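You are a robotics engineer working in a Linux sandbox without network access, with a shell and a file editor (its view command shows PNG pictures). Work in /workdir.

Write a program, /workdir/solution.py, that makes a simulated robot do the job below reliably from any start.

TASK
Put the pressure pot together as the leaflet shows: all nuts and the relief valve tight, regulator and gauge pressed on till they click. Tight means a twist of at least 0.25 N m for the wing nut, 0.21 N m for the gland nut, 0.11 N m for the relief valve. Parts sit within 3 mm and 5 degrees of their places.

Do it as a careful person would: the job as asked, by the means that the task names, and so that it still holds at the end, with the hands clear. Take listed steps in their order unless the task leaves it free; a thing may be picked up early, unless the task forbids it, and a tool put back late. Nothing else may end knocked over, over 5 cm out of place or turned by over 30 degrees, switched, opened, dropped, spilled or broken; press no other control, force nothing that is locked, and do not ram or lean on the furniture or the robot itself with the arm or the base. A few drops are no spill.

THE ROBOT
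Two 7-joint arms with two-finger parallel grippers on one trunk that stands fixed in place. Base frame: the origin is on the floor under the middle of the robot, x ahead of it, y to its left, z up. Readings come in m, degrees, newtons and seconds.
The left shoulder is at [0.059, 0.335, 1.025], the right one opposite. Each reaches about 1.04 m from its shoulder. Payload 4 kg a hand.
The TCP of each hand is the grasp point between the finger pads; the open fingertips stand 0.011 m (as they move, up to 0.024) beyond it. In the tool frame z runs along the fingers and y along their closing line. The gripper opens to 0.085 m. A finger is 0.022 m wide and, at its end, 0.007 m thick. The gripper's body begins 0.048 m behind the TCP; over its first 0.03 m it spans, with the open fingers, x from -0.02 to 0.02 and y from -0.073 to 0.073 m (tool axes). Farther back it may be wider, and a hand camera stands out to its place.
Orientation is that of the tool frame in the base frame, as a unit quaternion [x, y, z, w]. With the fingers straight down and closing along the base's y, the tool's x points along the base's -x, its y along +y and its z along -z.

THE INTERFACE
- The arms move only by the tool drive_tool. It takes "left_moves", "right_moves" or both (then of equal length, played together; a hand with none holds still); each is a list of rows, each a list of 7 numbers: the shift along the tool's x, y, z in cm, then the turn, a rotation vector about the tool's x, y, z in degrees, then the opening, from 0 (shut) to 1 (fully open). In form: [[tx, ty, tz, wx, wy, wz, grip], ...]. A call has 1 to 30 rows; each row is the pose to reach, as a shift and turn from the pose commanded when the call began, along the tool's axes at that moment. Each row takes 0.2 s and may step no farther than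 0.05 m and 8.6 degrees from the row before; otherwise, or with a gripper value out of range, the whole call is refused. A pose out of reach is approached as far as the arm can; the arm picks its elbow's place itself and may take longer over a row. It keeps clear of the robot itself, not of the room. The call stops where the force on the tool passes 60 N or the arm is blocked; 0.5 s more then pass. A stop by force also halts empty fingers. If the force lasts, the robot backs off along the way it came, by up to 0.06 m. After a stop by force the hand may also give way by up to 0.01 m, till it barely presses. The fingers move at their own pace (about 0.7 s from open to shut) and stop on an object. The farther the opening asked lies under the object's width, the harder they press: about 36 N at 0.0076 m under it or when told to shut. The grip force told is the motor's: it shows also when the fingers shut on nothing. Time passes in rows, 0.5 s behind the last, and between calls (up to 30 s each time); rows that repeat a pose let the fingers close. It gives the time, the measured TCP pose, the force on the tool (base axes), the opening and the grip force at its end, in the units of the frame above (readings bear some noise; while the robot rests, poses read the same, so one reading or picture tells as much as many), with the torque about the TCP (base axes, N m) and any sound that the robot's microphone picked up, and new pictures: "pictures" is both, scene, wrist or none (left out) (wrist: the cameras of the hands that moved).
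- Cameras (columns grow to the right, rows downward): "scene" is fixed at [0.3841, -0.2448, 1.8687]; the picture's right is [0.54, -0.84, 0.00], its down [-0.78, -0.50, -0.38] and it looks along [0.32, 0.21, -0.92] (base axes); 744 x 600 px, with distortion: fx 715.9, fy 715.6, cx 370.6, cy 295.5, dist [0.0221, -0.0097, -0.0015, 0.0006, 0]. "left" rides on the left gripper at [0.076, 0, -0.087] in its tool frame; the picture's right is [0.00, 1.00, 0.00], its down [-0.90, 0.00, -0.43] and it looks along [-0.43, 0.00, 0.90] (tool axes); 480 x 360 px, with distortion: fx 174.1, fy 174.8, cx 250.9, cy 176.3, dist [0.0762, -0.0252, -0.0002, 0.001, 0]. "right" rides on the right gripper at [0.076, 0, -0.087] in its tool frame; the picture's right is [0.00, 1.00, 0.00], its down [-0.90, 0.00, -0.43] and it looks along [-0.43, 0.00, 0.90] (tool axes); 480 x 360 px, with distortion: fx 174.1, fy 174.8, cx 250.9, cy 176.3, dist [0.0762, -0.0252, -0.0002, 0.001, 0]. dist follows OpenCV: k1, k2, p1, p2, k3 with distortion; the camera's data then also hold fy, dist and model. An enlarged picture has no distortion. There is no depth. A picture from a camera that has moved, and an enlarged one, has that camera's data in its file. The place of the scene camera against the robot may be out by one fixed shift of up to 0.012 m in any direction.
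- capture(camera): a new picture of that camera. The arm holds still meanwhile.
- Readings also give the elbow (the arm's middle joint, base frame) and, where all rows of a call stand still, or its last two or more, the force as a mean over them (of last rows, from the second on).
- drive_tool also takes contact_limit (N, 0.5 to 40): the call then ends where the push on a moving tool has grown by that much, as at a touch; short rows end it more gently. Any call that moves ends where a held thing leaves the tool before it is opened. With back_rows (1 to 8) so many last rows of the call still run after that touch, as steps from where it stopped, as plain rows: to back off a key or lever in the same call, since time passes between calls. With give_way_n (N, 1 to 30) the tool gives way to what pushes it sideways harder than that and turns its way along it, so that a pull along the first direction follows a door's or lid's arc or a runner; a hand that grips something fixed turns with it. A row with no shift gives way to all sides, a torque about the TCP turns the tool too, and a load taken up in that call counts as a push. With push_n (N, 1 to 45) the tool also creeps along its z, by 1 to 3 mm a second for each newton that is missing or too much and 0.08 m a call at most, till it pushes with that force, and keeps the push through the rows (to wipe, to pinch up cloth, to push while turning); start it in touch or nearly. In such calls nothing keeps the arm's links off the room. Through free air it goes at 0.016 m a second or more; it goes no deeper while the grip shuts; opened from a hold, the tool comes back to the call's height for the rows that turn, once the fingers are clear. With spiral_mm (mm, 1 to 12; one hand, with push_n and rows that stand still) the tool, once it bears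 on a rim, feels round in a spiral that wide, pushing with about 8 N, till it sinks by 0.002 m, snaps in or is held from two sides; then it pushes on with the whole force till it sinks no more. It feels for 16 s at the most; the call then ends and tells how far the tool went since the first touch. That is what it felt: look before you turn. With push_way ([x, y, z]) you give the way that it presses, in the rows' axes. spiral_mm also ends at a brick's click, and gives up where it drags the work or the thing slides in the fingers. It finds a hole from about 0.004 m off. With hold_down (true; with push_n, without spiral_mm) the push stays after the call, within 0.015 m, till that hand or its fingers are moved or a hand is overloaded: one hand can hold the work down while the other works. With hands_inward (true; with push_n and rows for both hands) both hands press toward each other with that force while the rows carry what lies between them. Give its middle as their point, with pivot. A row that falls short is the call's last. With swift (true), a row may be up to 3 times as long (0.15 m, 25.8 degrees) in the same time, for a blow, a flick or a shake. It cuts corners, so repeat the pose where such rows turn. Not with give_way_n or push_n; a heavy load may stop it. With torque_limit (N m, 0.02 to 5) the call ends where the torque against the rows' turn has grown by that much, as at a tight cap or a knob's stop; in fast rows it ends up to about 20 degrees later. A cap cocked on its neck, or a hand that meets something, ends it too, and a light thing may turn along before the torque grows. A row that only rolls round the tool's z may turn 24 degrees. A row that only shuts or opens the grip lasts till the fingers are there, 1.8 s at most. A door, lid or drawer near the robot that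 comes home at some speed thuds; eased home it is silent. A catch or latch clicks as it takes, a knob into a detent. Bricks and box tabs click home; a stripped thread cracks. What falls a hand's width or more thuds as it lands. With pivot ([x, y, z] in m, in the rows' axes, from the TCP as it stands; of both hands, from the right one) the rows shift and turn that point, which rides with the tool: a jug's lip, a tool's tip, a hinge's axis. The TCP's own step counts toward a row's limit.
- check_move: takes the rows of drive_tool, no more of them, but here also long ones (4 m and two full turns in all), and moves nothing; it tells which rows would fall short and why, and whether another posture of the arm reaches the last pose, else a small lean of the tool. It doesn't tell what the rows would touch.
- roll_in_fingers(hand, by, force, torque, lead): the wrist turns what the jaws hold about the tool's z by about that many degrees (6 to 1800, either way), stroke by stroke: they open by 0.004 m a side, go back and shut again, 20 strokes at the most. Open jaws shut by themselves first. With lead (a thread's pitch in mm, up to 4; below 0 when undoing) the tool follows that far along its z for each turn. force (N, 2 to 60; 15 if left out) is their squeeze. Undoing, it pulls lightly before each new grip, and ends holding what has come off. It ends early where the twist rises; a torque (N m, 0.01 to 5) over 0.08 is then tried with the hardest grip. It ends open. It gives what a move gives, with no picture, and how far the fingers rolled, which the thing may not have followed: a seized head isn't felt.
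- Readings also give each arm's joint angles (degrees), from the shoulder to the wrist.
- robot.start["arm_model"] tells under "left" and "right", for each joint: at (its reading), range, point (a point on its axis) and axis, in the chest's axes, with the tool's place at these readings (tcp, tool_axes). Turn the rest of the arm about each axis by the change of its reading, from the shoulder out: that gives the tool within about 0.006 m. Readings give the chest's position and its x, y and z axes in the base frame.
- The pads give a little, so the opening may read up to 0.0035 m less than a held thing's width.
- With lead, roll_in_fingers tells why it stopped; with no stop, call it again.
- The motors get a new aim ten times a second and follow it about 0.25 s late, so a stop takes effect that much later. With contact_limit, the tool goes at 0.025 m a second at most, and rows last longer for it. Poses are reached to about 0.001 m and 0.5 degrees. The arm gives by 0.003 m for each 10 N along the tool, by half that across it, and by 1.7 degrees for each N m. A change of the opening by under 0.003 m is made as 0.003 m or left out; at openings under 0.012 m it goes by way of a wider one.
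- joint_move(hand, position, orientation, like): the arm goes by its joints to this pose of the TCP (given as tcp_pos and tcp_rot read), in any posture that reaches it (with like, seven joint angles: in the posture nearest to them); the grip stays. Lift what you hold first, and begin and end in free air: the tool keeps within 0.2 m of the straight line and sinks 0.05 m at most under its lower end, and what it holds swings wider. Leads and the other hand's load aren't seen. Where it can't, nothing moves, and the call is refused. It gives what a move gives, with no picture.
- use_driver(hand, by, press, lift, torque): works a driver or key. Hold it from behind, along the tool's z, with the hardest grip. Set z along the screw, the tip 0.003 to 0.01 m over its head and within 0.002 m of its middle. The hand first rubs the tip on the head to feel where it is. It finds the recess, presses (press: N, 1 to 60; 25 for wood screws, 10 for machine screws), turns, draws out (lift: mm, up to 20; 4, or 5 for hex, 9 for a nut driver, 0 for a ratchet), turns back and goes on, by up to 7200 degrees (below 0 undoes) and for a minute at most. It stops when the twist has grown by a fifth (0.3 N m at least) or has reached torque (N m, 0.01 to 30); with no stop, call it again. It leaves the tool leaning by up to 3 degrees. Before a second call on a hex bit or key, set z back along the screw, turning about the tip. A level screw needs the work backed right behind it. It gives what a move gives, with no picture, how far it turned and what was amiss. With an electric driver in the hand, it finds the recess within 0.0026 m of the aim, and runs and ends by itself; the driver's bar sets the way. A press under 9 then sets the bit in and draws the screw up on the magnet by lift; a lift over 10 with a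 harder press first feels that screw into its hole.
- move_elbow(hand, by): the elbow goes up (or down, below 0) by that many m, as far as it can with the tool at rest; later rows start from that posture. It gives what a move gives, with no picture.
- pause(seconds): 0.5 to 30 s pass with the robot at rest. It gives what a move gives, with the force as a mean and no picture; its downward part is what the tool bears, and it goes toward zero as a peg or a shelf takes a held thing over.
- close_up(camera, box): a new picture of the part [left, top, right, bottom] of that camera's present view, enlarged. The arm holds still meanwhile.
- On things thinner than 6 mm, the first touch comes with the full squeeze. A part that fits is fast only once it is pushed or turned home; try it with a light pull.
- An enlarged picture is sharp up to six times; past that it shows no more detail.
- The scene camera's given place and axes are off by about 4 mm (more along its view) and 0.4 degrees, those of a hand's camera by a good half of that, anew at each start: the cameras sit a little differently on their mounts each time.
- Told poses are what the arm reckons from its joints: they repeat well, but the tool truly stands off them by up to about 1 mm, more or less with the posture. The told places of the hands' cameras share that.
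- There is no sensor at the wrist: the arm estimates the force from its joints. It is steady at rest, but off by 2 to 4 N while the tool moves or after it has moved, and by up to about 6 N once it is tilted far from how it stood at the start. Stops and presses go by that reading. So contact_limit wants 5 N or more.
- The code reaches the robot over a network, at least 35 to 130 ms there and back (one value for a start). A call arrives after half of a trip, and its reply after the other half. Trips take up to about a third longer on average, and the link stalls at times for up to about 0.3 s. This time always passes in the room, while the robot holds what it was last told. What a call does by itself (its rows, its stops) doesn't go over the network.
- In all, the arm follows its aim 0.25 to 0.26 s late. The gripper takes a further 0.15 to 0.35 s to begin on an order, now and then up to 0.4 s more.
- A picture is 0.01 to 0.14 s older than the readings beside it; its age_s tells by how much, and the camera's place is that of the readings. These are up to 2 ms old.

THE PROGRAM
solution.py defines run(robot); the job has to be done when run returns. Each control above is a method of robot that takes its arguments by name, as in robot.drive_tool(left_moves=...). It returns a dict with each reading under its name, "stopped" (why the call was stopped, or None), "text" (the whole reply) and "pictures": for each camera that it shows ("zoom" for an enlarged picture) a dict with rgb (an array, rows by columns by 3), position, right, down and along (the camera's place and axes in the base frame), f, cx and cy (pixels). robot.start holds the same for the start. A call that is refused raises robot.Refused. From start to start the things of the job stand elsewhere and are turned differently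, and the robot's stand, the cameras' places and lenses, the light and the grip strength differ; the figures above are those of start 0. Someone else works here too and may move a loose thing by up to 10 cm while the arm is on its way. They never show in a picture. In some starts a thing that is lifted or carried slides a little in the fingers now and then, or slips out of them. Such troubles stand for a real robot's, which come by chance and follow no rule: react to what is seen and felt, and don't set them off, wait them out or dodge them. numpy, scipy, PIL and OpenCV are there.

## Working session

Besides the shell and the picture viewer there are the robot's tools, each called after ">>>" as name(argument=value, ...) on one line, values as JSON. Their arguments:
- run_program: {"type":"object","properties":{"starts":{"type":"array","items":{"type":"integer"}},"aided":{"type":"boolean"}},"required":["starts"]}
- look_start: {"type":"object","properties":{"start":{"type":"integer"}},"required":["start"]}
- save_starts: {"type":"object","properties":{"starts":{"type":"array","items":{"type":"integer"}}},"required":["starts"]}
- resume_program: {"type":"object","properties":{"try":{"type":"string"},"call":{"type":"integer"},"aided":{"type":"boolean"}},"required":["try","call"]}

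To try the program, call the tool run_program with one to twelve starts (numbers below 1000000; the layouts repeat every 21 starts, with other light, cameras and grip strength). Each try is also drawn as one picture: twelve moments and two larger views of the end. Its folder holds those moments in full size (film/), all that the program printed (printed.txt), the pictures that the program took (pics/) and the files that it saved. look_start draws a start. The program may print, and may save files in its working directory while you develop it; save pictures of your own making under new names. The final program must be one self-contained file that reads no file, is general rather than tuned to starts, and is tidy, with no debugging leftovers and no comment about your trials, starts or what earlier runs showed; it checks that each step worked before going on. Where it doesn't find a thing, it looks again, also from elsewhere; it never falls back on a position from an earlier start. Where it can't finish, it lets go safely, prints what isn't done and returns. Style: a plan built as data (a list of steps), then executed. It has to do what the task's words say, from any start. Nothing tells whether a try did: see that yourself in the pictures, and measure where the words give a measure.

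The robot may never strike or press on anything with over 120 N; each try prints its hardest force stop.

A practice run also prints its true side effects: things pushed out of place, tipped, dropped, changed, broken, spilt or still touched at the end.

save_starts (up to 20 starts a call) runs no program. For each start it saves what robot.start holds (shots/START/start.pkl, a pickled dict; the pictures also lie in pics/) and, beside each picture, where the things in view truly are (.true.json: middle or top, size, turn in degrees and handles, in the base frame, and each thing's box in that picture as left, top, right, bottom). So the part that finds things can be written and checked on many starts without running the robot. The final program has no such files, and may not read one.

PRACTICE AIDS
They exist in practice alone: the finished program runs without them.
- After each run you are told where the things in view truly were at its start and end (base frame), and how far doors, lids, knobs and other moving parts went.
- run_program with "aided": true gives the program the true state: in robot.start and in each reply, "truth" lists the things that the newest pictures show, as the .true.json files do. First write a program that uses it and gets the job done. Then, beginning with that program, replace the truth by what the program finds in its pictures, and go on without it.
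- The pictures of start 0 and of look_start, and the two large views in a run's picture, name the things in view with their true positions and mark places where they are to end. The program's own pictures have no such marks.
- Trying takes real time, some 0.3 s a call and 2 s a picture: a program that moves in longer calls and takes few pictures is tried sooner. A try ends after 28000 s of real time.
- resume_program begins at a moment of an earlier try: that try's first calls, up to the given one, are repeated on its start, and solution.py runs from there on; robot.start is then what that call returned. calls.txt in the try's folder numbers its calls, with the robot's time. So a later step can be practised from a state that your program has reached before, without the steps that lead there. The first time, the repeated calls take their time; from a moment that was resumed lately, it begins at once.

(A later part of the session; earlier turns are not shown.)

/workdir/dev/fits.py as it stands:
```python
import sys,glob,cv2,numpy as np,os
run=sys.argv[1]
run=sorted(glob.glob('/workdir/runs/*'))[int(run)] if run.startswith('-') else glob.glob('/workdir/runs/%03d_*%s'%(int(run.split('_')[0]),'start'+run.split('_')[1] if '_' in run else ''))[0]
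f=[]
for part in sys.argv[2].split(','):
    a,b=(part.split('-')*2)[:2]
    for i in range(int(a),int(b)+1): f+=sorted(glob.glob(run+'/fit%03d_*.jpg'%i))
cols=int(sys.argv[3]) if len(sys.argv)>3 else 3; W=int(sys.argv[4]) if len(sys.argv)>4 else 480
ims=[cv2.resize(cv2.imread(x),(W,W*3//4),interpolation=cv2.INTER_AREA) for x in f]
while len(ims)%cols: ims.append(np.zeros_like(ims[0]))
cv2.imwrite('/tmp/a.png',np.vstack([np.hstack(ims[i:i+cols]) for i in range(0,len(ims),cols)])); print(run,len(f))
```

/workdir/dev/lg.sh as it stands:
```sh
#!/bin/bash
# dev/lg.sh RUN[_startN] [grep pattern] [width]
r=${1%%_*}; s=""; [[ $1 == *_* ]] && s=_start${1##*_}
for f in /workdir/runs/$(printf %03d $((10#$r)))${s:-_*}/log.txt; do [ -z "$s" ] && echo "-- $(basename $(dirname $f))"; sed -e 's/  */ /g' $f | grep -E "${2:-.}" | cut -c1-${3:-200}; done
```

View /tmp/a.png

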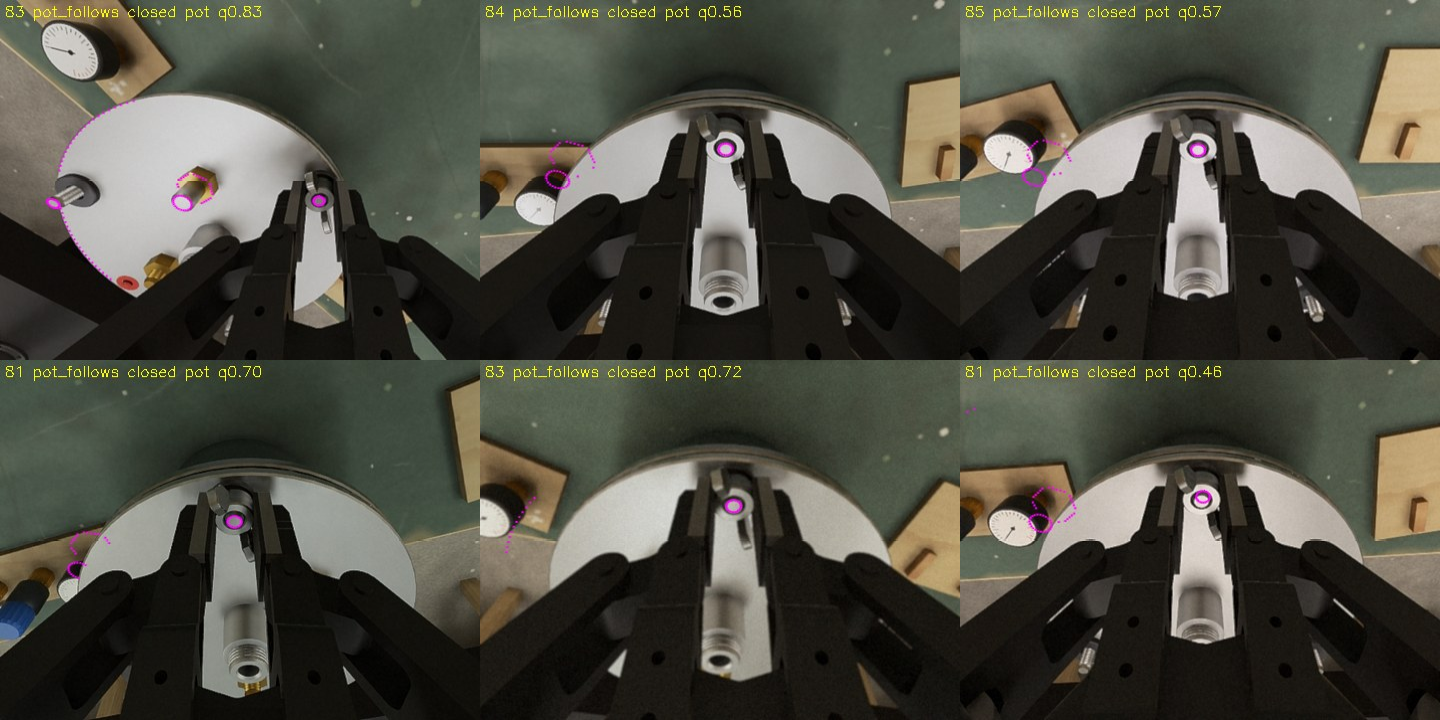

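```bash
cd /workdir; echo --- 123; dev/lg.sh 032_123 . 150 | grep -B14 -A12 -m1 "isn't where"; echo --- 124;  dev/lg.sh 032_124 . 150 | grep -B40 -A10 -m1 "isn't where"
```

```text
--- 123
 #453 t806 r n1 con=7 (535.2 59.3 880.9) yaw-56.8 ln0.3 F 1 -2 1 Mz 0.10 gap46.1/0 q60,59 
 #454 t807 r n1 (536.7 60.1 881.6) yaw-57.0 ln0.4 F 3 -1 2 Mz 0.09 gap16.8/45 q60,59 
> tighten wing nut 
 #455 t808 r n3 (536.7 61.1 881.6) yaw-76.6 ln0.3 F 5 0 -0 Mz 0.54 gap16.8/45 q59,41 
 #458 t812 r n3 (537.8 60.2 881.6) yaw-96.3 ln0.4 F 5 -2 1 Mz 0.48 gap17.2/45 q59,22 
 fit96 pot_follows closed pot (560.4 -19.2 740.2) yaw -13.2 tilt 0.0 q0.77 d+0.0-1.4-0.0 TRUE-0.4-1.8-0.2 y-2 t0
 #461 t815 r n1 (537.9 60.1 881.6) yaw-96.3 ln0.4 F 1 -3 1 Mz 0.05 gap46.1/0 q59,22 
> inspect wing nut
 #462 t816 r n2 (533.7 60.7 925.0) yaw-96.8 ln0.1 F 1 -2 -1 Mz 0.15 gap46.1/0 q55,24 
 #463 t817 r n1 (534.2 60.8 925.4) yaw-96.8 ln0.1 F 2 -1 1 Mz 0.27 gap46.1/0 q55,24 
 tries 0.83 0.83
 fit97 check_pot closed pot (559.9 -18.8 740.2) yaw -13.6 tilt 0.0 q0.83 d-0.5+0.4+0.0 TRUE+0.1-2.2-0.2 y-1 t0
 tries 0.32 0.37 0.37 0.35
 fit98 inspect wing nut (536.6 60.8 855.9) yaw 19.7 tilt 0.6 q0.37 d+0.1+0.0+2.1 TRUE+1.4-1.8-1.9 y+4 t0
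!! trouble: the wing nut isn't where it was
> recover
> search
 #467 t822 r n16 (360.0 -430.2 1030.2) yaw-180.0 ln0.4 F 1 -1 -1 Mz -0.01 gap46.1/0 q106,16 
 #468 t825 l n11 (469.2 60.1 1008.5) yaw179.9 ln25.3 F 2 1 -1 Mz -0.05 gap84.8/0 q102,-64 
 assign wing nut | next []
 #471 t830 l n12 (360.3 430.4 1030.8) yaw179.9 ln0.2 F -0 -2 -0 Mz -0.02 gap84.8/0 q107,19 
 #472 t832 l n8 (519.8 239.1 1059.1) yaw-180.0 ln25.3 F 0 4 -1 Mz -0.19 gap84.8/0 q103,-22 
 #478 t837 r n8 (519.2 -239.6 1058.9) yaw179.9 ln25.5 F -1 -1 -0 Mz 0.17 gap84.8/0 q103,-31 
 assign wing nut | next ['0.93 (626 -336)']
 #484 t842 l n6 (630.2 360.0 1059.0) yaw179.9 ln25.5 F 0 2 -0 Mz 0.05 gap84.8/0 q87,3 
 #490 t846 r n6 (629.7 -360.8 1059.2) yaw-180.0 ln25.3 F 0 -1 0 Mz 0.25 gap84.8/0 q86,-14 
 assign wing nut 0.62 TRUE-365.6-106.8+0.0 y+6 t0 | next ['0.93 (626 -337)']
--- 124
 #428 t764 r n1 (560.1 85.5 884.2) yaw130.6 ln0.2 F 1 -1 -1 Mz 0.21 gap46.7/0 q49,-89 
 #429 t769 r n23 (560.2 84.1 884.6) yaw-49.0 ln0.1 F 1 0 -1 Mz 0.00 gap46.4/0 q48,77 
 #430 t770 r n1 (560.6 84.3 884.6) yaw-49.2 ln0.1 F 1 1 -0 Mz 0.06 gap16.8/38 q48,77 
 #431 t776 r n23 tor=0.45 (559.4 85.8 883.8) yaw130.8 ln0.3 F -3 -0 0 Mz 0.05 gap16.5/37 q48,-89 
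 #432 t777 r n1 (560.5 85.1 883.6) yaw130.7 ln0.0 F -1 -1 -0 Mz 0.01 gap46.4/0 q49,-90 
 #433 t782 r n23 (560.7 83.7 883.3) yaw-49.3 ln0.0 F 0 -0 -2 Mz 0.04 gap46.4/0 q48,77 
 #434 t784 r n1 (560.6 83.9 883.4) yaw-49.4 ln0.0 F 1 -0 -1 Mz 0.09 gap16.5/38 q48,77 
 #435 t790 r n23 tor=0.45 (559.0 86.1 882.9) yaw130.7 ln0.1 F -3 0 0 Mz 0.03 gap16.5/38 q49,-90 
 #436 t791 r n1 (560.0 85.2 883.0) yaw130.7 ln0.1 F -0 -1 -1 Mz 0.04 gap46.4/0 q49,-90 
 #437 t796 r n23 (560.2 84.2 883.1) yaw-49.0 ln0.1 F 2 1 0 Mz 0.12 gap46.4/0 q48,77 
 #438 t798 r n1 (560.4 84.4 882.9) yaw-49.0 ln0.2 F 2 2 0 Mz 0.13 gap16.5/38 q48,77 
 #439 t803 r n23 tor=0.45 (559.1 85.7 882.6) yaw130.5 ln0.3 F -4 0 -1 Mz 0.17 gap16.5/38 q49,-89 
 #440 t804 r n1 (560.4 84.9 882.5) yaw130.5 ln0.3 F -1 -1 -1 Mz -0.01 gap46.4/0 q49,-89 
 #441 t810 r n23 (560.4 83.8 882.2) yaw-49.3 ln0.1 F 0 -1 0 Mz 0.02 gap46.4/0 q48,77 
 #442 t811 r n1 (560.5 84.0 882.2) yaw-49.3 ln0.1 F 1 -0 0 Mz 0.01 gap16.5/38 q48,77 
 #443 t818 r n23 tor=0.45 (559.9 85.1 881.6) yaw130.8 ln0.3 F -3 -0 -0 Mz 0.34 gap16.8/38 q49,-90 
 #444 t819 r n1 (560.3 84.9 882.1) yaw130.8 ln0.3 F 0 -0 -0 Mz 0.11 gap45.5/0 q49,-90 
 #445 t824 r n23 (560.0 83.7 881.0) yaw-49.0 ln0.1 F 0 -1 0 Mz 0.10 gap45.5/0 q48,77 
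 #446 t826 r n1 (560.7 84.1 881.4) yaw-49.0 ln0.3 F -0 -2 0 Mz 0.09 gap16.8/38 q48,77 
 #447 t828 r n3 (560.3 84.5 881.5) yaw-68.6 ln0.1 F 1 -0 1 Mz 0.43 gap17.1/38 q48,59 
 fit93 pot_follows closed pot (577.0 3.9 740.3) yaw -18.0 tilt 0.0 q0.85 d+0.7+0.6+0.0 TRUE-1.0+0.1-0.3 y-1 t0
 #450 t831 r n3 (562.7 84.2 881.7) yaw-88.5 ln0.0 F 3 1 1 Mz 0.75 gap17.1/38 q48,41 
 fit94 pot_follows closed pot (576.4 3.1 740.3) yaw -20.5 tilt 0.0 q0.92 d-0.0+0.3+0.0 TRUE-0.4-0.1-0.3 y-1 t0
 #453 t834 r n3 (562.9 82.5 881.5) yaw-109.2 ln0.3 F 2 -3 -0 Mz 0.30 gap17.1/38 q48,21 
 fit95 pot_follows closed pot (558.0 0.3 740.3) yaw -33.5 tilt 0.0 q0.94 d-0.5+0.2-0.0 TRUE-0.0-0.3-0.3 y+1 t0
 #456 t838 r n1 (560.4 84.9 881.4) yaw-109.5 ln0.1 F -1 -1 -1 Mz 0.07 gap46.1/0 q48,20 
> inspect wing nut
 #457 t839 r n2 (559.3 84.8 925.7) yaw-109.4 ln0.2 F 0 0 -1 Mz 0.01 gap46.1/0 q44,21 
 #458 t840 r n1 (559.5 84.5 925.4) yaw-109.5 ln0.2 F 0 0 -1 Mz 0.06 gap46.1/0 q44,21 
 tries 0.85 0.85
 fit96 check_pot closed pot (557.7 -0.3 740.4) yaw -33.4 tilt 0.0 q0.85 d-0.3-0.7+0.0 TRUE+0.3+0.3-0.4 y+0 t0
 tries 0.72 0.72 0.73 0.72
 fit97 inspect wing nut (562.8 82.6 855.0) yaw 10.7 tilt 0.7 q0.73 d+0.0+0.1+1.1 TRUE+0.2-0.6-1.0 y+0 t0
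=== state 8 after call 461
> screw_on wing nut
> pick wing nut
 #462 t846 r n17 (360.2 -430.4 1030.8) yaw-180.0 ln0.3 F 0 1 -0 Mz 0.12 gap46.1/0 q107,18 
 #463 t849 l n14 (633.0 538.4 948.8) yaw-90.0 ln0.3 F -3 1 -1 Mz 0.03 gap27.5/0 q56,-65 
 scan 0.07
 fit98 locate wing nut (622.4 546.5 747.8) yaw -17.1 tilt 0.0 q0.12 d+0.1-0.2-0.2 TRUE-59.4-464.5+106.2 y+28 t0
!! trouble: the wing nut isn't where it was
> recover
> search
 #466 t855 l n17 (501.4 538.0 1009.2) yaw180.0 ln25.7 F -1 0 -3 Mz 0.07 gap85.3/0 q105,41 
 assign wing nut | next ['0.22 (607 421)']
 #469 t859 l n9 (519.2 239.4 1058.6) yaw-180.0 ln25.5 F -2 2 -2 Mz -0.02 gap85.3/0 q103,-25 
 #475 t865 r n8 (519.7 -240.4 1058.7) yaw-180.0 ln25.4 F -2 -2 0 Mz 0.16 gap85.3/0 q103,-23 
 assign wing nut 0.81 TRUE-0.3+0.0+0.0 y+2 t0 | next ['0.47 (594 312)']
> screw_on wing nut
> pick wing nut
 #481 t870 l n9 (359.1 430.0 1030.9) yaw-180.0 ln0.3 F -2 0 -2 Mz 0.28 gap85.3/0 q107,18 
```

```bash
cd /workdir; echo --- 123; dev/lg.sh 032_123 . 150 | sed -n '/=== state 7/,/#455/p' | grep -vE "n23|gap16\.[3-6]/4|n1 \(.*gap4[56]" ; echo --- 124;  dev/lg.sh 032_124 "assign|trouble|^>|===|fit.*(locate|inspect|check_pot)" 150 | awk '/state 0/{p=1} /assign/&&!p{print} /state 8/{q=1} q'
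```

```text
--- 123
=== state 7 after call 367
> screw_on wing nut
> pick wing nut
 #368 t603 r n18 (617.1 -275.4 925.0) yaw-89.8 ln0.1 F -1 -1 -0 Mz 0.24 gap26.7/0 q71,58 
 #369 t604 r n5 (616.9 -274.8 833.1) yaw-89.8 ln0.1 F -0 -2 0 Mz 0.17 gap26.7/0 q77,54 
 scan 0.91
 fit84 locate wing nut (619.2 -271.0 748.7) yaw 6.1 tilt 0.0 q0.79 d+0.1+0.2+0.7 TRUE-0.2+0.0-0.7 y-0 t0
 #372 t607 r n1 (618.8 -270.9 801.0) yaw-84.1 ln0.2 F -0 1 0 Mz 0.03 gap26.7/0 q78,58 
 scan 0.93
 fit85 locate wing nut (619.2 -271.5 748.6) yaw 6.1 tilt 0.0 q0.83 d+0.0-0.2-0.2 TRUE-0.2+0.5-0.6 y-0 t0
 fit86 settle wing nut (619.1 -270.6 749.9) yaw 6.1 tilt 0.0 q0.78 d-0.1+1.0+1.4 TRUE-0.1-0.4-1.9 y-0 t0
 fit87 settle wing nut (619.2 -271.9 748.0) yaw 6.0 tilt 0.0 q0.84 d+0.1-1.3+0.0 TRUE-0.2+0.9-0.0 y+0 t0
 #375 t610 r n1 con=7 (619.2 -271.8 775.8) yaw-84.2 ln0.1 F 0 -2 -1 Mz 0.14 gap26.7/0 q79,57 
 #376 t611 r n1 (619.1 -271.8 775.8) yaw-84.2 ln0.1 F -0 -2 -1 Mz 0.17 gap16.8/46 q79,57 
 tries 0.78 0.78 0.79
 fit88 check_load wing nut (619.3 -271.5 748.0) yaw 6.6 tilt 0.0 q0.79 d+0.2+0.4+0.0 TRUE-0.3+0.5-0.0 y-1 t0
 #379 t613 r n2 (618.9 -272.7 791.2) yaw-84.2 ln0.1 F 1 -1 0 Mz 0.16 gap16.8/44 q79,58 
> line_up right wing nut
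> carry right 
 #380 t614 r n1 (619.1 -272.9 801.6) yaw-84.2 ln0.1 F 1 0 -2 Mz 0.01 gap16.8/45 q78,58 
 #381 t616 r n8 (684.4 -106.1 801.1) yaw-47.1 ln0.3 F -0 -1 -1 Mz 0.06 gap16.8/45 q48,92 
 #382 t618 r n7 (685.9 -105.7 925.6) yaw-47.1 ln0.1 F -1 -1 -1 Mz 0.09 gap16.8/45 q36,97 
 #383 t621 r n9 (551.9 41.4 925.2) yaw-47.2 ln0.1 F -1 -2 -1 Mz 0.09 gap16.8/45 q54,73 
 tries 0.61
 fit89 check_load wing nut (552.0 41.5 897.2) yaw 43.2 tilt 0.2 q0.61 d-0.0-0.1+0.0 TRUE-0.0+0.5-0.2 y-0 t0
 tries 0.66 0.68
 fit90 check_pot closed pot (574.5 -13.7 740.1) yaw -2.1 tilt 0.0 q0.68 d-0.3-0.8+0.0 TRUE+0.5+0.7-0.1 y+1 t0
 fit91 line_up ? (574.5 -13.7 740.1) yaw -2.1 tilt 0.0 q0.70 d-0.0-0.0+0.0 
 #387 t623 r n2 (535.9 59.2 904.9) yaw-47.6 ln0.4 F -0 -0 1 Mz 0.04 gap16.8/45 q58,69 
 #388 t624 r n1 (536.1 59.4 895.1) yaw-47.6 ln0.4 F 2 -2 -1 Mz 0.08 gap16.8/44 q58,69 
 #389 t625 r n1 con=7 (535.6 59.3 889.0) yaw-47.6 ln0.2 F 0 -2 3 Mz 0.23 gap16.8/45 q59,68 
 #390 t626 r n1 (535.6 59.3 889.0) yaw-47.6 ln0.2 F 1 -2 2 Mz 0.20 gap16.8/45 q59,68 
> tighten wing nut 
 #394 t638 r n1 (535.9 59.2 887.3) yaw-47.6 ln0.1 F -0 -0 -0 Mz 0.08 gap16.8/45 q59,68 
 #398 t652 r n1 (535.9 59.3 887.4) yaw-47.6 ln0.1 F -1 0 0 Mz 0.07 gap16.8/44 q59,68 
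 #402 t665 r n1 (535.8 59.3 886.7) yaw-47.6 ln0.1 F 2 -0 0 Mz 0.12 gap16.8/45 q59,68 
 #406 t678 r n1 (535.7 59.4 885.8) yaw-47.8 ln0.3 F 0 -1 -1 Mz 0.20 gap16.8/45 q59,68 
 #410 t692 r n1 (535.5 59.5 885.6) yaw-47.8 ln0.3 F 2 -1 2 Mz 0.22 gap16.8/45 q59,67 
 #414 t705 r n1 (536.2 58.9 884.7) yaw-47.6 ln0.0 F -0 -1 1 Mz 0.09 gap16.8/45 q59,68 
 #418 t718 r n1 (535.7 59.5 884.0) yaw-47.5 ln0.1 F 1 -2 -0 Mz -0.10 gap16.8/45 q59,68 
 #422 t734 r n1 (536.1 59.2 883.9) yaw-47.5 ln0.4 F 0 -4 2 Mz 0.10 gap16.8/45 q59,67 
 #426 t748 r n1 (535.9 59.3 883.1) yaw-47.6 ln0.3 F -1 -2 -2 Mz 0.01 gap16.8/45 q60,68 
 #430 t762 r n1 (535.8 59.6 882.6) yaw-47.8 ln0.3 F 0 -0 -1 Mz 0.30 gap16.8/45 q59,68 
 #434 t776 r n1 (536.1 59.0 882.1) yaw-47.6 ln0.3 F 2 0 0 Mz 0.13 gap16.8/45 q60,68 
 #439 t791 r n3 (536.1 58.6 881.1) yaw-67.3 ln0.1 F 1 -2 -1 Mz 0.32 gap16.8/45 q59,50 
 fit92 pot_follows closed pot (575.9 -12.6 740.1) yaw -1.0 tilt 0.0 q0.93 d+1.3+1.1+0.0 TRUE-0.9-0.4-0.1 y-0 t0
 #442 t794 r n3 (537.5 60.0 880.9) yaw-87.1 ln0.2 F 4 -1 1 Mz 0.50 gap17.2/45 q59,31 
 fit93 pot_follows closed pot (572.9 -14.6 740.1) yaw -4.8 tilt 0.0 q0.91 d-0.6-0.0-0.0 TRUE-0.9-0.4-0.1 y-0 t0
> inspect wing nut
 #446 t799 r n2 (534.9 59.1 925.9) yaw-87.7 ln0.0 F 2 -3 -1 Mz -0.06 gap46.1/0 q55,32 
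 tries 0.82 0.82
 fit94 check_pot closed pot (572.1 -13.2 740.2) yaw -4.5 tilt 0.0 q0.82 d-0.8+1.4+0.1 TRUE-0.1-1.8-0.2 y-1 t0
 tries 0.38 0.46 0.60 0.67
 fit95 inspect wing nut (536.9 61.8 857.1) yaw 33.0 tilt 2.5 q0.67 d+0.5+0.1+3.3 TRUE+1.1-1.8-3.1 y-0 t0
> grip_again wing nut
 #451 t803 r n6 (535.6 59.0 925.3) yaw-56.7 ln0.1 F 1 -1 -1 Mz 0.07 gap46.1/0 q55,61 
 #453 t806 r n1 con=7 (535.2 59.3 880.9) yaw-56.8 ln0.3 F 1 -2 1 Mz 0.10 gap46.1/0 q60,59 
 #454 t807 r n1 (536.7 60.1 881.6) yaw-57.0 ln0.4 F 3 -1 2 Mz 0.09 gap16.8/45 q60,59 
> tighten wing nut 
 #455 t808 r n3 (536.7 61.1 881.6) yaw-76.6 ln0.3 F 5 0 -0 Mz 0.54 gap16.8/45 q59,41 
--- 124
 assign pot 0.73 TRUE-3.0+1.0+0.0 y-1 t0 | next []
 assign liner 0.55 TRUE-1.6+3.1+0.0 y+0 t0 | next ['0.40 (753 -358)']
 assign gasket 0.86 TRUE-2.0+2.9+0.0 y+0 t0 | next []
 assign lid 0.85 TRUE-2.3-2.8+0.0 y+0 t0 | next ['0.15 (804 -213)']
 assign washer 0.82 TRUE-1.7+3.4+0.0 y+0 t0 0.79 TRUE-2.4+3.2+0.0 y+0 t0 0.78 TRUE-1.8+3.8+0.0 y+0 t0 | next ['0.63 (595 320)']
 assign wing nut 0.90 TRUE-1.5+3.2+0.0 y+2 t0 0.89 TRUE-1.7+3.4+0.0 y+2 t0 0.82 TRUE+8.7-729.3+0.0 y+2 t0 | next ['0.82 (649 -324)']
 assign tube | next ['0.58 (604 435)']
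 assign gland nut 0.81 TRUE-0.2-4.9+0.0 y-0 t0 | next []
 assign valve 0.55 TRUE+0.2-4.2+0.0 y-0 t0 | next ['0.16 (703 222)']
 assign gauge 0.68 TRUE+0.3-2.2+0.0 y-5 t0 | next ['0.14 (931 -3)']
 assign regulator 0.71 TRUE+0.3-3.0+0.0 y-5 t0 | next ['0.12 (589 209)']
 assign tube 0.67 TRUE+1.9-3.5+0.0 y-0 t0 | next ['0.43 (653 -338)']
=== state 8 after call 461
> screw_on wing nut
> pick wing nut
 fit98 locate wing nut (622.4 546.5 747.8) yaw -17.1 tilt 0.0 q0.12 d+0.1-0.2-0.2 TRUE-59.4-464.5+106.2 y+28 t0
!! trouble: the wing nut isn't where it was
> recover
> search
 assign wing nut | next ['0.22 (607 421)']
 assign wing nut 0.81 TRUE-0.3+0.0+0.0 y+2 t0 | next ['0.47 (594 312)']
> screw_on wing nut
> pick wing nut
 fit99 locate wing nut (647.8 -320.9 749.1) yaw 2.7 tilt 0.0 q0.80 d+0.2+0.4+1.1 TRUE-0.8-0.1-1.1 y-1 t0
 fit100 locate wing nut (648.0 -320.9 748.9) yaw 2.2 tilt 0.0 q0.83 d+0.2-0.3-0.2 TRUE-1.0-0.1-0.9 y-0 t0
> line_up right wing nut
> carry right 
 fit105 check_pot closed pot (557.6 -1.1 740.4) yaw -36.5 tilt 0.0 q0.68 d-0.1-0.8+0.0 TRUE+0.4+1.1-0.4 y+3 t0
> tighten wing nut 
!! trouble: the fingers didn't close on the wing nut
> recover
> search
> screw_on wing nut
> inspect wing nut
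 fit113 check_pot closed pot (558.0 -0.8 740.4) yaw -33.1 tilt 0.0 q0.64 d+0.4+0.3+0.0 TRUE-0.0+0.8-0.4 y+0 t0
 fit114 inspect wing nut (484.0 -38.4 855.3) yaw 20.1 tilt 0.5 q0.25 d+0.0+0.0+1.2 TRUE-11.0+14.4-11.3 y+19 t32
!! trouble: the wing nut isn't where it was
> recover
> search
 assign wing nut | next ['0.00 (460 -20)']
 assign wing nut 0.36 TRUE-6.7-67.1+96.0 y+39 t32 | next ['0.48 (594 312)']
> screw_on wing nut
> pick wing nut
> draw_pot wing nut
 fit115 locate closed pot (558.0 -0.5 740.4) yaw -33.1 tilt 0.0 q0.87 d-0.1-1.2-0.1 TRUE+0.0+0.5-0.4 y+0 t0
 fit117 locate closed pot (558.4 -0.7 739.8) yaw -33.1 tilt 0.0 q0.72 d+0.5-0.3-0.2 TRUE-0.4+0.7+0.2 y+0 t0
 fit119 locate closed pot (659.1 -15.2 740.4) yaw -32.9 tilt 0.0 q0.87 d-0.9-0.7+0.4 TRUE-0.1+0.2-0.4 y-0 t0
 fit121 locate wing nut (475.7 29.7 747.9) yaw 19.8 tilt 0.0 q0.21 d-0.2+0.6-0.1 TRUE+97.3-69.7+95.1 y+19 t33
!! trouble: the wing nut isn't where it was
> recover
> search
 assign wing nut | next []
 assign wing nut | next ['0.58 (593 313)']
 assign wing nut 0.39 TRUE-261.0-168.5+106.0 y-11 t0 | next ['0.35 (591 221)']
> screw_on wing nut
> pick wing nut
!! trouble: the wing nut isn't where it was
> recover
> search
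 assign wing nut 0.45 TRUE-313.0-123.9+106.0 y-11 t0 | next ['0.40 (989 131)']
> screw_on wing nut
> pick wing nut
!! trouble: the wing nut isn't where it was
> recover
> search
 assign wing nut 0.45 TRUE-313.3-132.5+106.0 y-11 t0 | next ['0.42 (990 136)']
> screw_on wing nut
> pick wing nut
!! trouble: the wing nut isn't where it was
 raise trouble
```

```bash
cd /workdir; dev/lg.sh 032_124 . 150 | sed -n '/fit100 /,/fingers didn/p' | cut -c1-140; python3 dev/fits.py 032_124 104-106,113,114 3 480; cp /tmp/a.png /tmp/b.png;  python3 dev/fits.py 032_123 90,94,95,96,97,98 3 480
```

```text
 fit100 locate wing nut (648.0 -320.9 748.9) yaw 2.2 tilt 0.0 q0.83 d+0.2-0.3-0.2 TRUE-1.0-0.1-0.9 y-0 t0
 fit101 settle wing nut (647.9 -320.9 749.0) yaw 2.5 tilt 0.0 q0.78 d-0.1-0.0+0.0 TRUE-0.9-0.1-1.0 y-0 t0
 fit102 settle wing nut (648.0 -321.4 748.0) yaw 2.1 tilt 0.0 q0.82 d+0.1-0.5+0.0 TRUE-1.0+0.4-0.0 y-0 t0
 #488 t881 r n1 con=7 (648.2 -320.9 777.0) yaw-87.7 ln0.3 F -0 -1 0 Mz 0.20 gap27.3/0 q73,70 
 #489 t882 r n1 (648.2 -321.0 777.1) yaw-87.7 ln0.3 F -0 -1 0 Mz 0.17 gap16.8/38 q73,70 
 tries 0.70 0.70 0.70
 fit103 check_load wing nut (648.3 -321.5 748.0) yaw 2.3 tilt 0.0 q0.70 d+0.1-0.0+0.0 TRUE-0.3+0.5-0.0 y-0 t1
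 #492 t884 r n2 (648.7 -321.0 791.7) yaw-87.7 ln0.3 F -0 -1 -1 Mz -0.06 gap16.8/38 q72,71 
> line_up right wing nut
> carry right 
 #493 t886 r n1 (648.1 -321.2 803.5) yaw-87.7 ln0.3 F 1 -1 -0 Mz 0.01 gap16.8/38 q72,71 
 #494 t888 r n10 (686.9 -108.7 803.1) yaw-48.4 ln0.3 F -0 -0 -1 Mz 0.02 gap16.8/38 q48,96 
 #495 t890 r n7 (687.3 -108.3 926.3) yaw-48.4 ln0.3 F -0 -2 -1 Mz -0.03 gap16.8/38 q36,100 
 #496 t893 r n9 (500.0 -55.3 925.7) yaw-48.4 ln0.3 F 2 -1 -1 Mz 0.12 gap16.8/37 q80,76 
 tries 0.58
 fit104 check_load wing nut (500.8 -55.8 896.4) yaw 41.7 tilt 0.1 q0.58 d+0.1-0.1+0.0 TRUE-0.8+0.8+0.6 y+0 t0
 tries 0.61 0.68
 fit105 check_pot closed pot (557.6 -1.1 740.4) yaw -36.5 tilt 0.0 q0.68 d-0.1-0.8+0.0 TRUE+0.4+1.1-0.4 y+3 t0
 fit106 line_up ? (557.6 -1.1 740.4) yaw -36.5 tilt 0.0 q0.46 d+0.0-0.0+0.0 
 #500 t896 r n2 (481.3 -33.3 907.5) yaw-51.4 ln0.6 F 0 -1 -0 Mz 0.19 gap16.8/38 q83,69 
 #501 t896 r n1 (481.4 -33.7 896.3) yaw-51.3 ln0.5 F 1 -1 1 Mz 0.29 gap16.8/38 q84,69 
 #502 t897 r n1 con=7 (481.5 -33.0 894.3) yaw-51.4 ln0.4 F 1 -1 2 Mz 0.26 gap16.8/38 q84,69 STOP-force row 1 
 #503 t898 r n1 (481.1 -33.6 902.1) yaw-51.4 ln0.3 F -1 -0 -0 Mz 0.09 gap16.8/38 q84,69 
 tries 0.59
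 fit107 check_load wing nut (481.7 -34.3 872.5) yaw 38.5 tilt 0.2 q0.59 d+0.1-0.0+0.0 TRUE-0.7+0.3+0.5 y+1 t1
 #506 t900 r n1 (481.2 -34.1 907.3) yaw-51.4 ln0.5 F 1 -0 -1 Mz 0.00 gap16.8/38 q84,70 
 #507 t901 r n1 (480.9 -34.1 896.5) yaw-51.4 ln0.5 F -0 -1 -0 Mz 0.21 gap16.8/38 q84,69 
 #508 t902 r n1 con=7 (481.0 -33.8 894.0) yaw-51.4 ln0.5 F -1 -0 1 Mz 0.15 gap16.8/38 q85,69 STOP-force row 1 
 #509 t903 r n1 (481.3 -34.1 902.0) yaw-51.4 ln0.5 F -1 -0 -0 Mz 0.14 gap16.8/38 q84,69 
 tries 0.56
 fit108 check_load wing nut (481.7 -34.5 872.9) yaw 38.5 tilt 0.3 q0.56 d+0.2-0.0+0.0 TRUE-0.7+0.5-0.9 y+1 t3
 #512 t905 r n1 (481.0 -33.3 907.0) yaw-51.4 ln0.3 F 0 -0 -1 Mz 0.04 gap16.8/38 q83,70 
 #513 t906 r n1 (480.5 -33.1 897.1) yaw-51.4 ln0.3 F -0 0 -0 Mz 0.18 gap16.8/38 q84,69 
 #514 t907 r n1 con=7 (480.6 -33.4 893.7) yaw-51.4 ln0.3 F -0 0 1 Mz 0.12 gap16.8/38 q84,69 STOP-force row 1 
 #515 t908 r n1 (481.4 -32.9 902.5) yaw-51.4 ln0.2 F -0 -1 -2 Mz -0.10 gap16.8/37 q83,70 
 tries 0.53
 fit109 check_load wing nut (481.8 -33.7 872.8) yaw 38.5 tilt 0.2 q0.53 d+0.3-0.2+0.0 TRUE-0.8+0.7-0.8 y+0 t4
 #518 t910 r n1 (481.7 -34.2 906.9) yaw-51.8 ln0.3 F 1 -0 -2 Mz 0.07 gap16.8/38 q83,69 
 #519 t911 r n1 (481.4 -34.2 896.2) yaw-51.7 ln0.3 F 1 -1 -0 Mz 0.24 gap16.8/38 q84,69 
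 #520 t912 r n1 con=7 (481.6 -34.1 893.7) yaw-51.8 ln0.3 F 0 -1 2 Mz 0.25 gap16.8/38 q84,69 STOP-force row 1 
 #521 t913 r n1 (481.0 -34.7 902.0) yaw-51.8 ln0.3 F 1 0 -0 Mz 0.12 gap16.8/38 q84,69 
 tries 0.53
 fit110 check_load wing nut (481.6 -35.1 872.6) yaw 38.4 tilt 0.1 q0.53 d+0.3-0.3+0.0 TRUE-0.6+1.1-1.6 y-0 t5
 #524 t915 r n1 (482.0 -33.3 907.3) yaw-51.8 ln0.3 F 0 -1 -0 Mz 0.02 gap16.8/38 q83,70 
 #525 t916 r n1 (481.8 -33.2 896.8) yaw-51.7 ln0.3 F -0 -2 -1 Mz 0.15 gap16.8/38 q84,69 
 #526 t917 r n1 con=7 (482.1 -33.2 893.8) yaw-51.8 ln0.3 F 0 -1 0 Mz 0.28 gap16.8/38 q84,69 STOP-force row 1 
 #527 t918 r n1 (482.7 -33.4 901.6) yaw-51.8 ln0.3 F -1 -1 -1 Mz 0.24 gap16.8/38 q83,69 
 tries 0.53
 fit111 check_load wing nut (483.2 -33.9 872.2) yaw 38.3 tilt 0.1 q0.53 d+0.3-0.3+0.0 TRUE-1.2+0.9-1.2 y-0 t5
 #530 t920 r n1 (479.9 -34.9 907.0) yaw-51.2 ln0.3 F 0 -1 -1 Mz 0.16 gap16.8/38 q84,70 
 #531 t920 r n1 (480.1 -34.5 897.0) yaw-51.3 ln0.3 F 0 -1 0 Mz 0.01 gap16.8/38 q84,70 
 #532 t922 r n1 con=7 (480.3 -34.5 893.5) yaw-51.3 ln0.3 F -0 -1 2 Mz 0.20 gap16.8/38 q85,69 STOP-force row 1 
 #533 t922 r n1 (479.9 -34.9 901.5) yaw-51.2 ln0.3 F 0 -1 -0 Mz 0.04 gap16.8/38 q84,70 
 tries 0.55
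 fit112 check_load wing nut (480.7 -35.2 872.1) yaw 38.8 tilt 0.1 q0.55 d+0.3-0.3+0.0 TRUE-1.7+0.2-1.1 y+0 t6
 #536 t925 r n1 (480.7 -32.2 906.8) yaw-51.3 ln0.3 F -0 -1 -1 Mz 0.03 gap16.8/38 q83,70 
 #537 t925 r n1 (480.0 -33.1 896.6) yaw-51.3 ln0.3 F -1 0 -0 Mz 0.10 gap16.8/37 q84,70 
 #538 t926 r n1 con=7 (480.3 -32.7 893.3) yaw-51.3 ln0.3 F 0 0 1 Mz 0.13 gap16.8/37 q84,69 STOP-force row 1 
> tighten wing nut 
 #539 t932 r n23 tor=0.45 (480.8 -33.5 895.1) yaw128.4 ln0.2 F -2 0 5 Mz 0.06 gap16.8/38 q86,-83 
 #540 t934 r n1 (480.5 -33.8 895.1) yaw128.6 ln0.3 F -0 0 0 Mz 0.08 gap46.1/0 q86,-83 
 #541 t939 r n23 (480.8 -32.6 892.5) yaw-51.3 ln0.5 F 1 0 -0 Mz 0.09 gap46.1/0 q84,71 
 #542 t940 r n1 (480.8 -31.9 893.4) yaw-51.4 ln0.3 F 1 0 1 Mz 0.06 gap4.1/34 q84,71 
 #543 t942 r n1 (480.6 -32.7 893.0) yaw-51.4 ln0.3 F 1 -0 -1 Mz 0.02 gap46.1/0 q84,71 
!! trouble: the fingers didn't close on the wing nut
/workdir/runs/032_start124 5
/workdir/runs/032_start123 6
```

View /tmp/b.png

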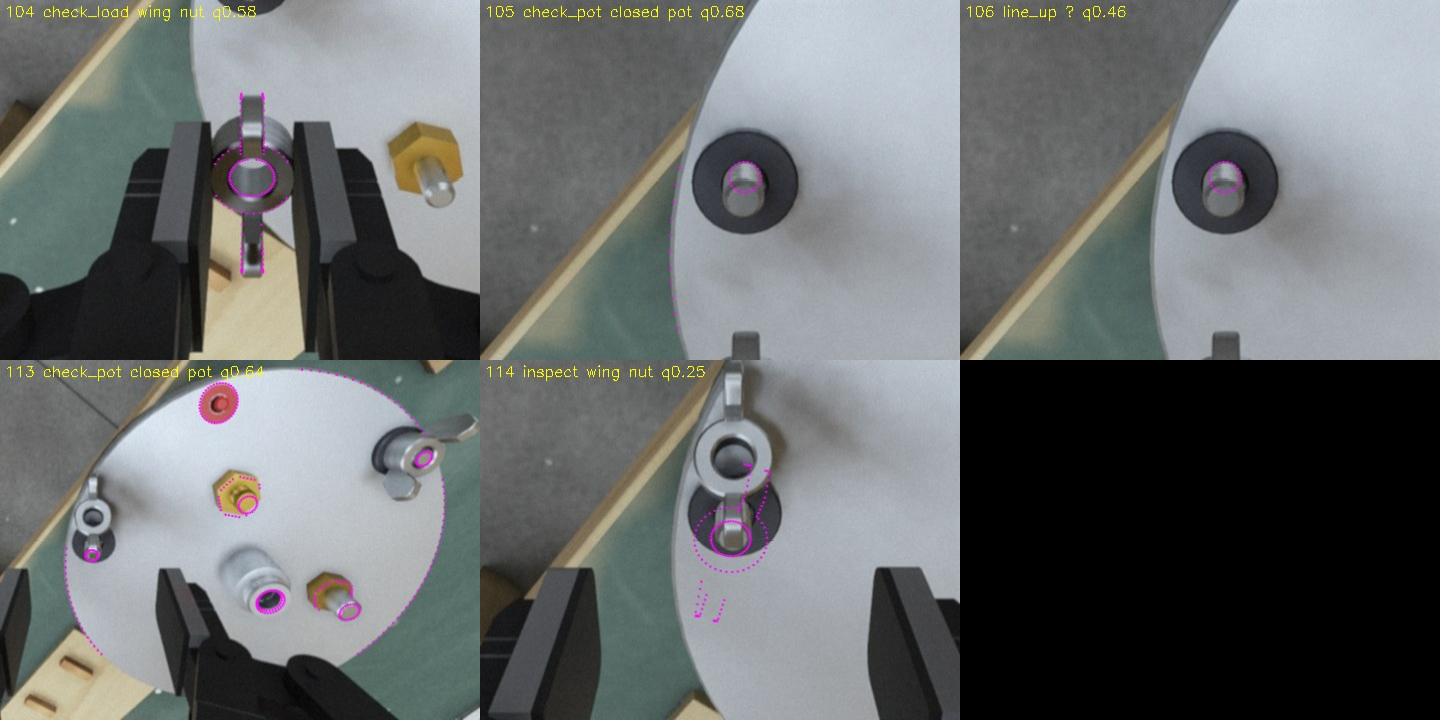

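View /tmp/a.png

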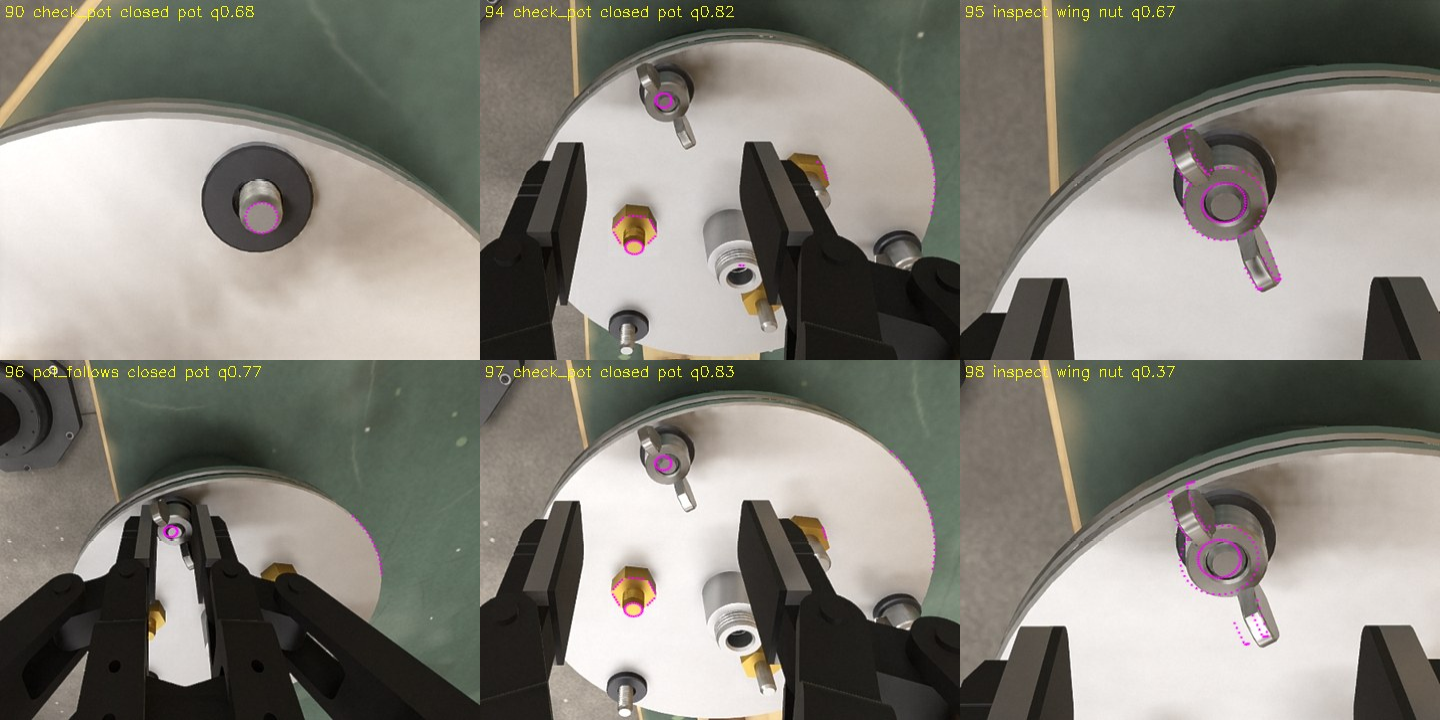

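```bash
cd /workdir; echo --- 125; dev/lg.sh 032_125 "assign|trouble|^>|fit" 150 | sed -n '/> pick liner/,$p' | grep -vE "settle|> (line_up|carry|recover|search)" | awk 'NR<=12' ; dev/lg.sh 032_125 . 150 | grep -B26 -A14 -m1 "washer slid"; dev/lg.sh 032_125 "check_load washer|trouble" 150 | tail -22
```

```text
--- 125
> pick liner
 fit11 locate liner (804.2 -202.7 739.5) yaw -0.0 tilt 0.0 q0.13 d+0.2+0.6-0.5 TRUE-52.2-7.3+0.5 y-0 t0
!! trouble: the liner isn't where it was
 assign liner 0.92 TRUE-0.5+0.9+0.0 y-0 t0 | next []
> pick liner
 fit12 locate liner (752.2 -210.7 740.6) yaw 0.0 tilt 0.0 q0.96 d-0.3+0.2+0.6 TRUE-0.2+0.7-0.6 y-0 t0
 fit13 locate liner (752.4 -210.8 740.3) yaw 0.0 tilt 0.0 q0.95 d+0.1-0.1-0.3 TRUE-0.4+0.8-0.3 y-0 t0
 fit16 check_load liner (751.7 -212.2 740.2) yaw 0.0 tilt 0.1 q0.86 d-1.6-2.8-0.1 TRUE+0.3+0.2-0.2 y-0 t0
 fit17 check_load liner (554.0 -29.1 893.7) yaw 67.8 tilt 1.4 q0.83 d+0.6-2.2-0.8 TRUE-1.0+1.1-2.7 y-0 t1
 fit18 check_load liner (553.1 -26.6 867.1) yaw 67.9 tilt 0.1 q0.82 d+0.0-0.0-0.0 TRUE-0.1+0.6-1.1 y-0 t0
 fit19 check_pot pot (576.0 -16.9 740.0) yaw 7.9 tilt 0.0 q0.98 d+0.1+0.1+0.0 TRUE+0.0-0.1-0.0 y+0 t0
> inspect liner
 scan 0.90
 fit55 locate washer (553.6 -272.7 756.2) yaw 0.0 tilt 0.0 q0.97 d-0.0-0.0-0.3 TRUE+0.4+0.7-0.2 y+0 t0
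 fit56 settle washer (553.5 -272.8 756.0) yaw 0.0 tilt 0.0 q0.94 d-0.1-0.1-0.2 TRUE+0.5+0.8-0.0 y+0 t0
 fit57 settle washer (553.5 -272.7 756.0) yaw 0.0 tilt 0.0 q0.96 d+0.0+0.1+0.0 TRUE+0.5+0.7-0.0 y+0 t0
 #226 t342 r n1 con=7 (553.1 -272.6 779.0) yaw-179.9 ln0.3 F 0 -1 1 Mz 0.04 gap31.6/0 q95,-28 
 #227 t343 r n1 (553.3 -272.2 779.2) yaw-179.9 ln0.3 F -0 -1 1 Mz -0.14 gap22.0/18 q94,-28 
 tries 0.87 0.87 0.87
 fit58 check_load washer (553.8 -272.5 756.0) yaw 0.0 tilt 0.0 q0.87 d+0.3-0.2-0.0 TRUE+0.2+0.5-0.0 y+0 t0
 #230 t345 r n2 (553.5 -272.9 794.4) yaw-179.9 ln0.3 F -0 -1 -1 Mz -0.12 gap22.0/17 q94,-28 
> line_up right washer
> carry right 
 #231 t346 r n1 (553.4 -272.9 803.3) yaw-179.9 ln0.4 F -1 -2 -1 Mz -0.08 gap22.0/17 q94,-27 
 #232 t349 r n10 (717.9 -136.3 803.0) yaw-142.1 ln0.5 F -0 -1 -0 Mz -0.02 gap22.0/17 q38,10 
 #233 t351 r n7 (718.7 -136.2 924.8) yaw-142.1 ln0.6 F -0 -1 -0 Mz -0.07 gap22.0/18 q23,15 
 #234 t354 r n12 (505.1 33.8 925.1) yaw-142.2 ln0.5 F 1 -1 1 Mz 0.00 gap22.0/17 q66,-19 
 tries 0.75
 fit59 check_load washer (505.7 33.6 901.6) yaw 37.7 tilt 0.3 q0.75 d-0.0-0.0-0.0 TRUE+0.3+0.4-0.6 y+0 t0
 tries 0.58 0.66
 fit60 check_pot closed pot (576.0 -15.5 740.1) yaw 4.6 tilt 0.0 q0.66 d+0.2+1.1+0.0 TRUE-0.0-1.5-0.1 y+3 t0
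 fit61 line_up ? (576.3 -15.8 740.1) yaw 4.6 tilt 0.0 q0.55 d+0.3-0.3-0.0 
 #238 t356 r n2 (529.1 52.9 901.0) yaw-145.4 ln0.5 F 0 -2 -0 Mz 0.07 gap22.0/18 q60,-21 
 #239 t357 r n1 (529.6 52.7 890.4) yaw-145.4 ln0.5 F -0 -1 -0 Mz 0.03 gap22.0/18 q61,-21 
 #240 t358 r n1 con=7 (529.1 52.8 883.6) yaw-145.4 ln0.5 F -0 -2 -0 Mz 0.17 gap21.2/17 q62,-21 STOP-force row 1 
 #241 t359 r n1 (529.4 52.5 892.9) yaw-145.4 ln0.5 F 0 -1 0 Mz 0.04 gap21.2/18 q61,-21 
 tries 0.50 0.51 0.52 0.48 0.52 0.38 0.53 0.51 0.29 0.51 0.26 0.51
 fit62 check_load washer (527.9 51.0 868.0) yaw 34.3 tilt 10.7 q0.53 d-2.0-1.4-1.2 TRUE+2.1+2.0-8.0 y+0 t64
!! trouble: the washer slid in the fingers
> recover
> put_back right
 #244 t362 r n1 (529.9 52.6 924.9) yaw-145.3 ln0.5 F 0 -1 -0 Mz -0.15 gap21.2/18 q58,-20 
 #245 t364 r n11 (556.5 -273.0 924.7) yaw179.9 ln0.5 F 0 0 0 Mz 0.05 gap21.2/18 q86,-22 
 #246 t366 r n5 (556.2 -272.2 819.8) yaw180.0 ln0.5 F -0 -2 1 Mz 0.07 gap21.2/18 q93,-25 
 #247 t367 r n1 (556.6 -272.3 812.6) yaw179.9 ln0.5 F 0 -0 1 Mz 0.03 gap21.2/18 q93,-25 
 #248 t367 r n1 (556.1 -272.0 802.1) yaw180.0 ln0.5 F -1 -2 0 Mz 0.00 gap21.2/18 q94,-26 
 #249 t369 r n1 con=7 (556.3 -271.7 785.6) yaw180.0 ln0.5 F 1 -2 1 Mz 0.07 gap21.2/18 q94,-26 STOP-force row 1 
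 #250 t370 r n1 (557.3 -271.7 785.7) yaw180.0 ln0.5 F 0 -1 1 Mz 0.05 gap33.6/0 q94,-26 
> search
> pick washer
 #251 t372 r n2 (556.4 -272.7 833.0) yaw180.0 ln0.6 F -1 -1 -0 Mz -0.01 gap33.6/0 q93,-24 
 #252 t374 r n8 (555.7 -273.4 833.0) yaw-135.0 ln0.1 F 0 -0 1 Mz 0.13 gap33.6/0 q92,14 
 scan 0.89
!! trouble: the washer slid in the fingers
 fit76 check_load washer (551.2 -272.3 756.0) yaw -45.0 tilt 0.0 q0.83 d-0.4+0.1+0.0 TRUE-0.2+0.3-0.0 y+0 t0
 fit77 check_load washer (508.6 39.1 901.1) yaw 34.3 tilt 0.1 q0.80 d+0.0-0.0-0.0 TRUE+0.4-0.1-0.1 y+0 t0
 fit80 check_load washer (528.7 52.0 865.7) yaw 34.2 tilt 8.8 q0.54 d-1.3-0.9+0.6 TRUE+1.3+1.0-8.7 y+0 t61
!! trouble: the washer slid in the fingers
 fit85 check_load washer (552.6 -273.0 756.0) yaw -0.0 tilt 0.0 q0.76 d+0.2-0.3-0.0 TRUE-0.6+0.0-0.0 y+0 t0
 fit86 check_load washer (508.7 39.4 900.1) yaw -55.4 tilt 0.2 q0.77 d-0.0+0.0-0.0 TRUE+0.3+0.6-0.1 y+0 t0
 fit89 check_load washer (529.3 52.0 872.7) yaw -55.5 tilt 22.3 q0.91 d-1.1-0.7+0.4 TRUE+0.7+1.0-4.7 y+0 t22
!! trouble: the washer slid in the fingers
 fit94 check_load washer (556.7 -271.5 756.0) yaw -90.0 tilt 0.0 q0.77 d-0.2+0.1-0.0 TRUE+0.3-0.5+0.0 y+0 t0
 fit95 check_load washer (509.4 39.2 901.1) yaw 34.1 tilt 0.2 q0.77 d+0.0-0.0-0.0 TRUE-0.4-0.2-0.1 y+0 t0
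 fit98 check_load washer (529.1 51.9 872.7) yaw 34.7 tilt 25.1 q0.84 d-1.2-0.8+0.6 TRUE+0.9+1.1-4.7 y+0 t25
!! trouble: the washer slid in the fingers
 fit103 check_load washer (556.1 -272.7 756.0) yaw 0.0 tilt 0.0 q0.61 d+0.2+0.1-0.0 TRUE-0.1+0.7+0.0 y+0 t0
 fit104 check_load washer (507.8 38.5 902.2) yaw -100.3 tilt 0.0 q0.79 d-0.1-0.0-0.0 TRUE+0.2+0.5-0.2 y+0 t0
 fit107 check_load washer (527.6 50.9 867.0) yaw -99.8 tilt 15.3 q0.55 d-2.6-1.7-1.6 TRUE+2.4+2.1-10.0 y-0 t61
!! trouble: the washer slid in the fingers
 fit112 check_load washer (553.4 -272.3 756.0) yaw -135.0 tilt 0.0 q0.61 d-0.1+0.2-0.0 TRUE-0.4-0.7+0.0 y+0 t0
 fit113 check_load washer (509.2 38.9 900.4) yaw 34.3 tilt 0.1 q0.79 d-0.0-0.0-0.0 TRUE-0.2+0.1-0.4 y+0 t0
 fit116 check_load washer (526.6 50.7 866.9) yaw 34.2 tilt 7.0 q0.53 d-3.1-2.1-1.0 TRUE+2.4+2.3-7.9 y+0 t69
!! trouble: the washer slid in the fingers
 raise trouble
```

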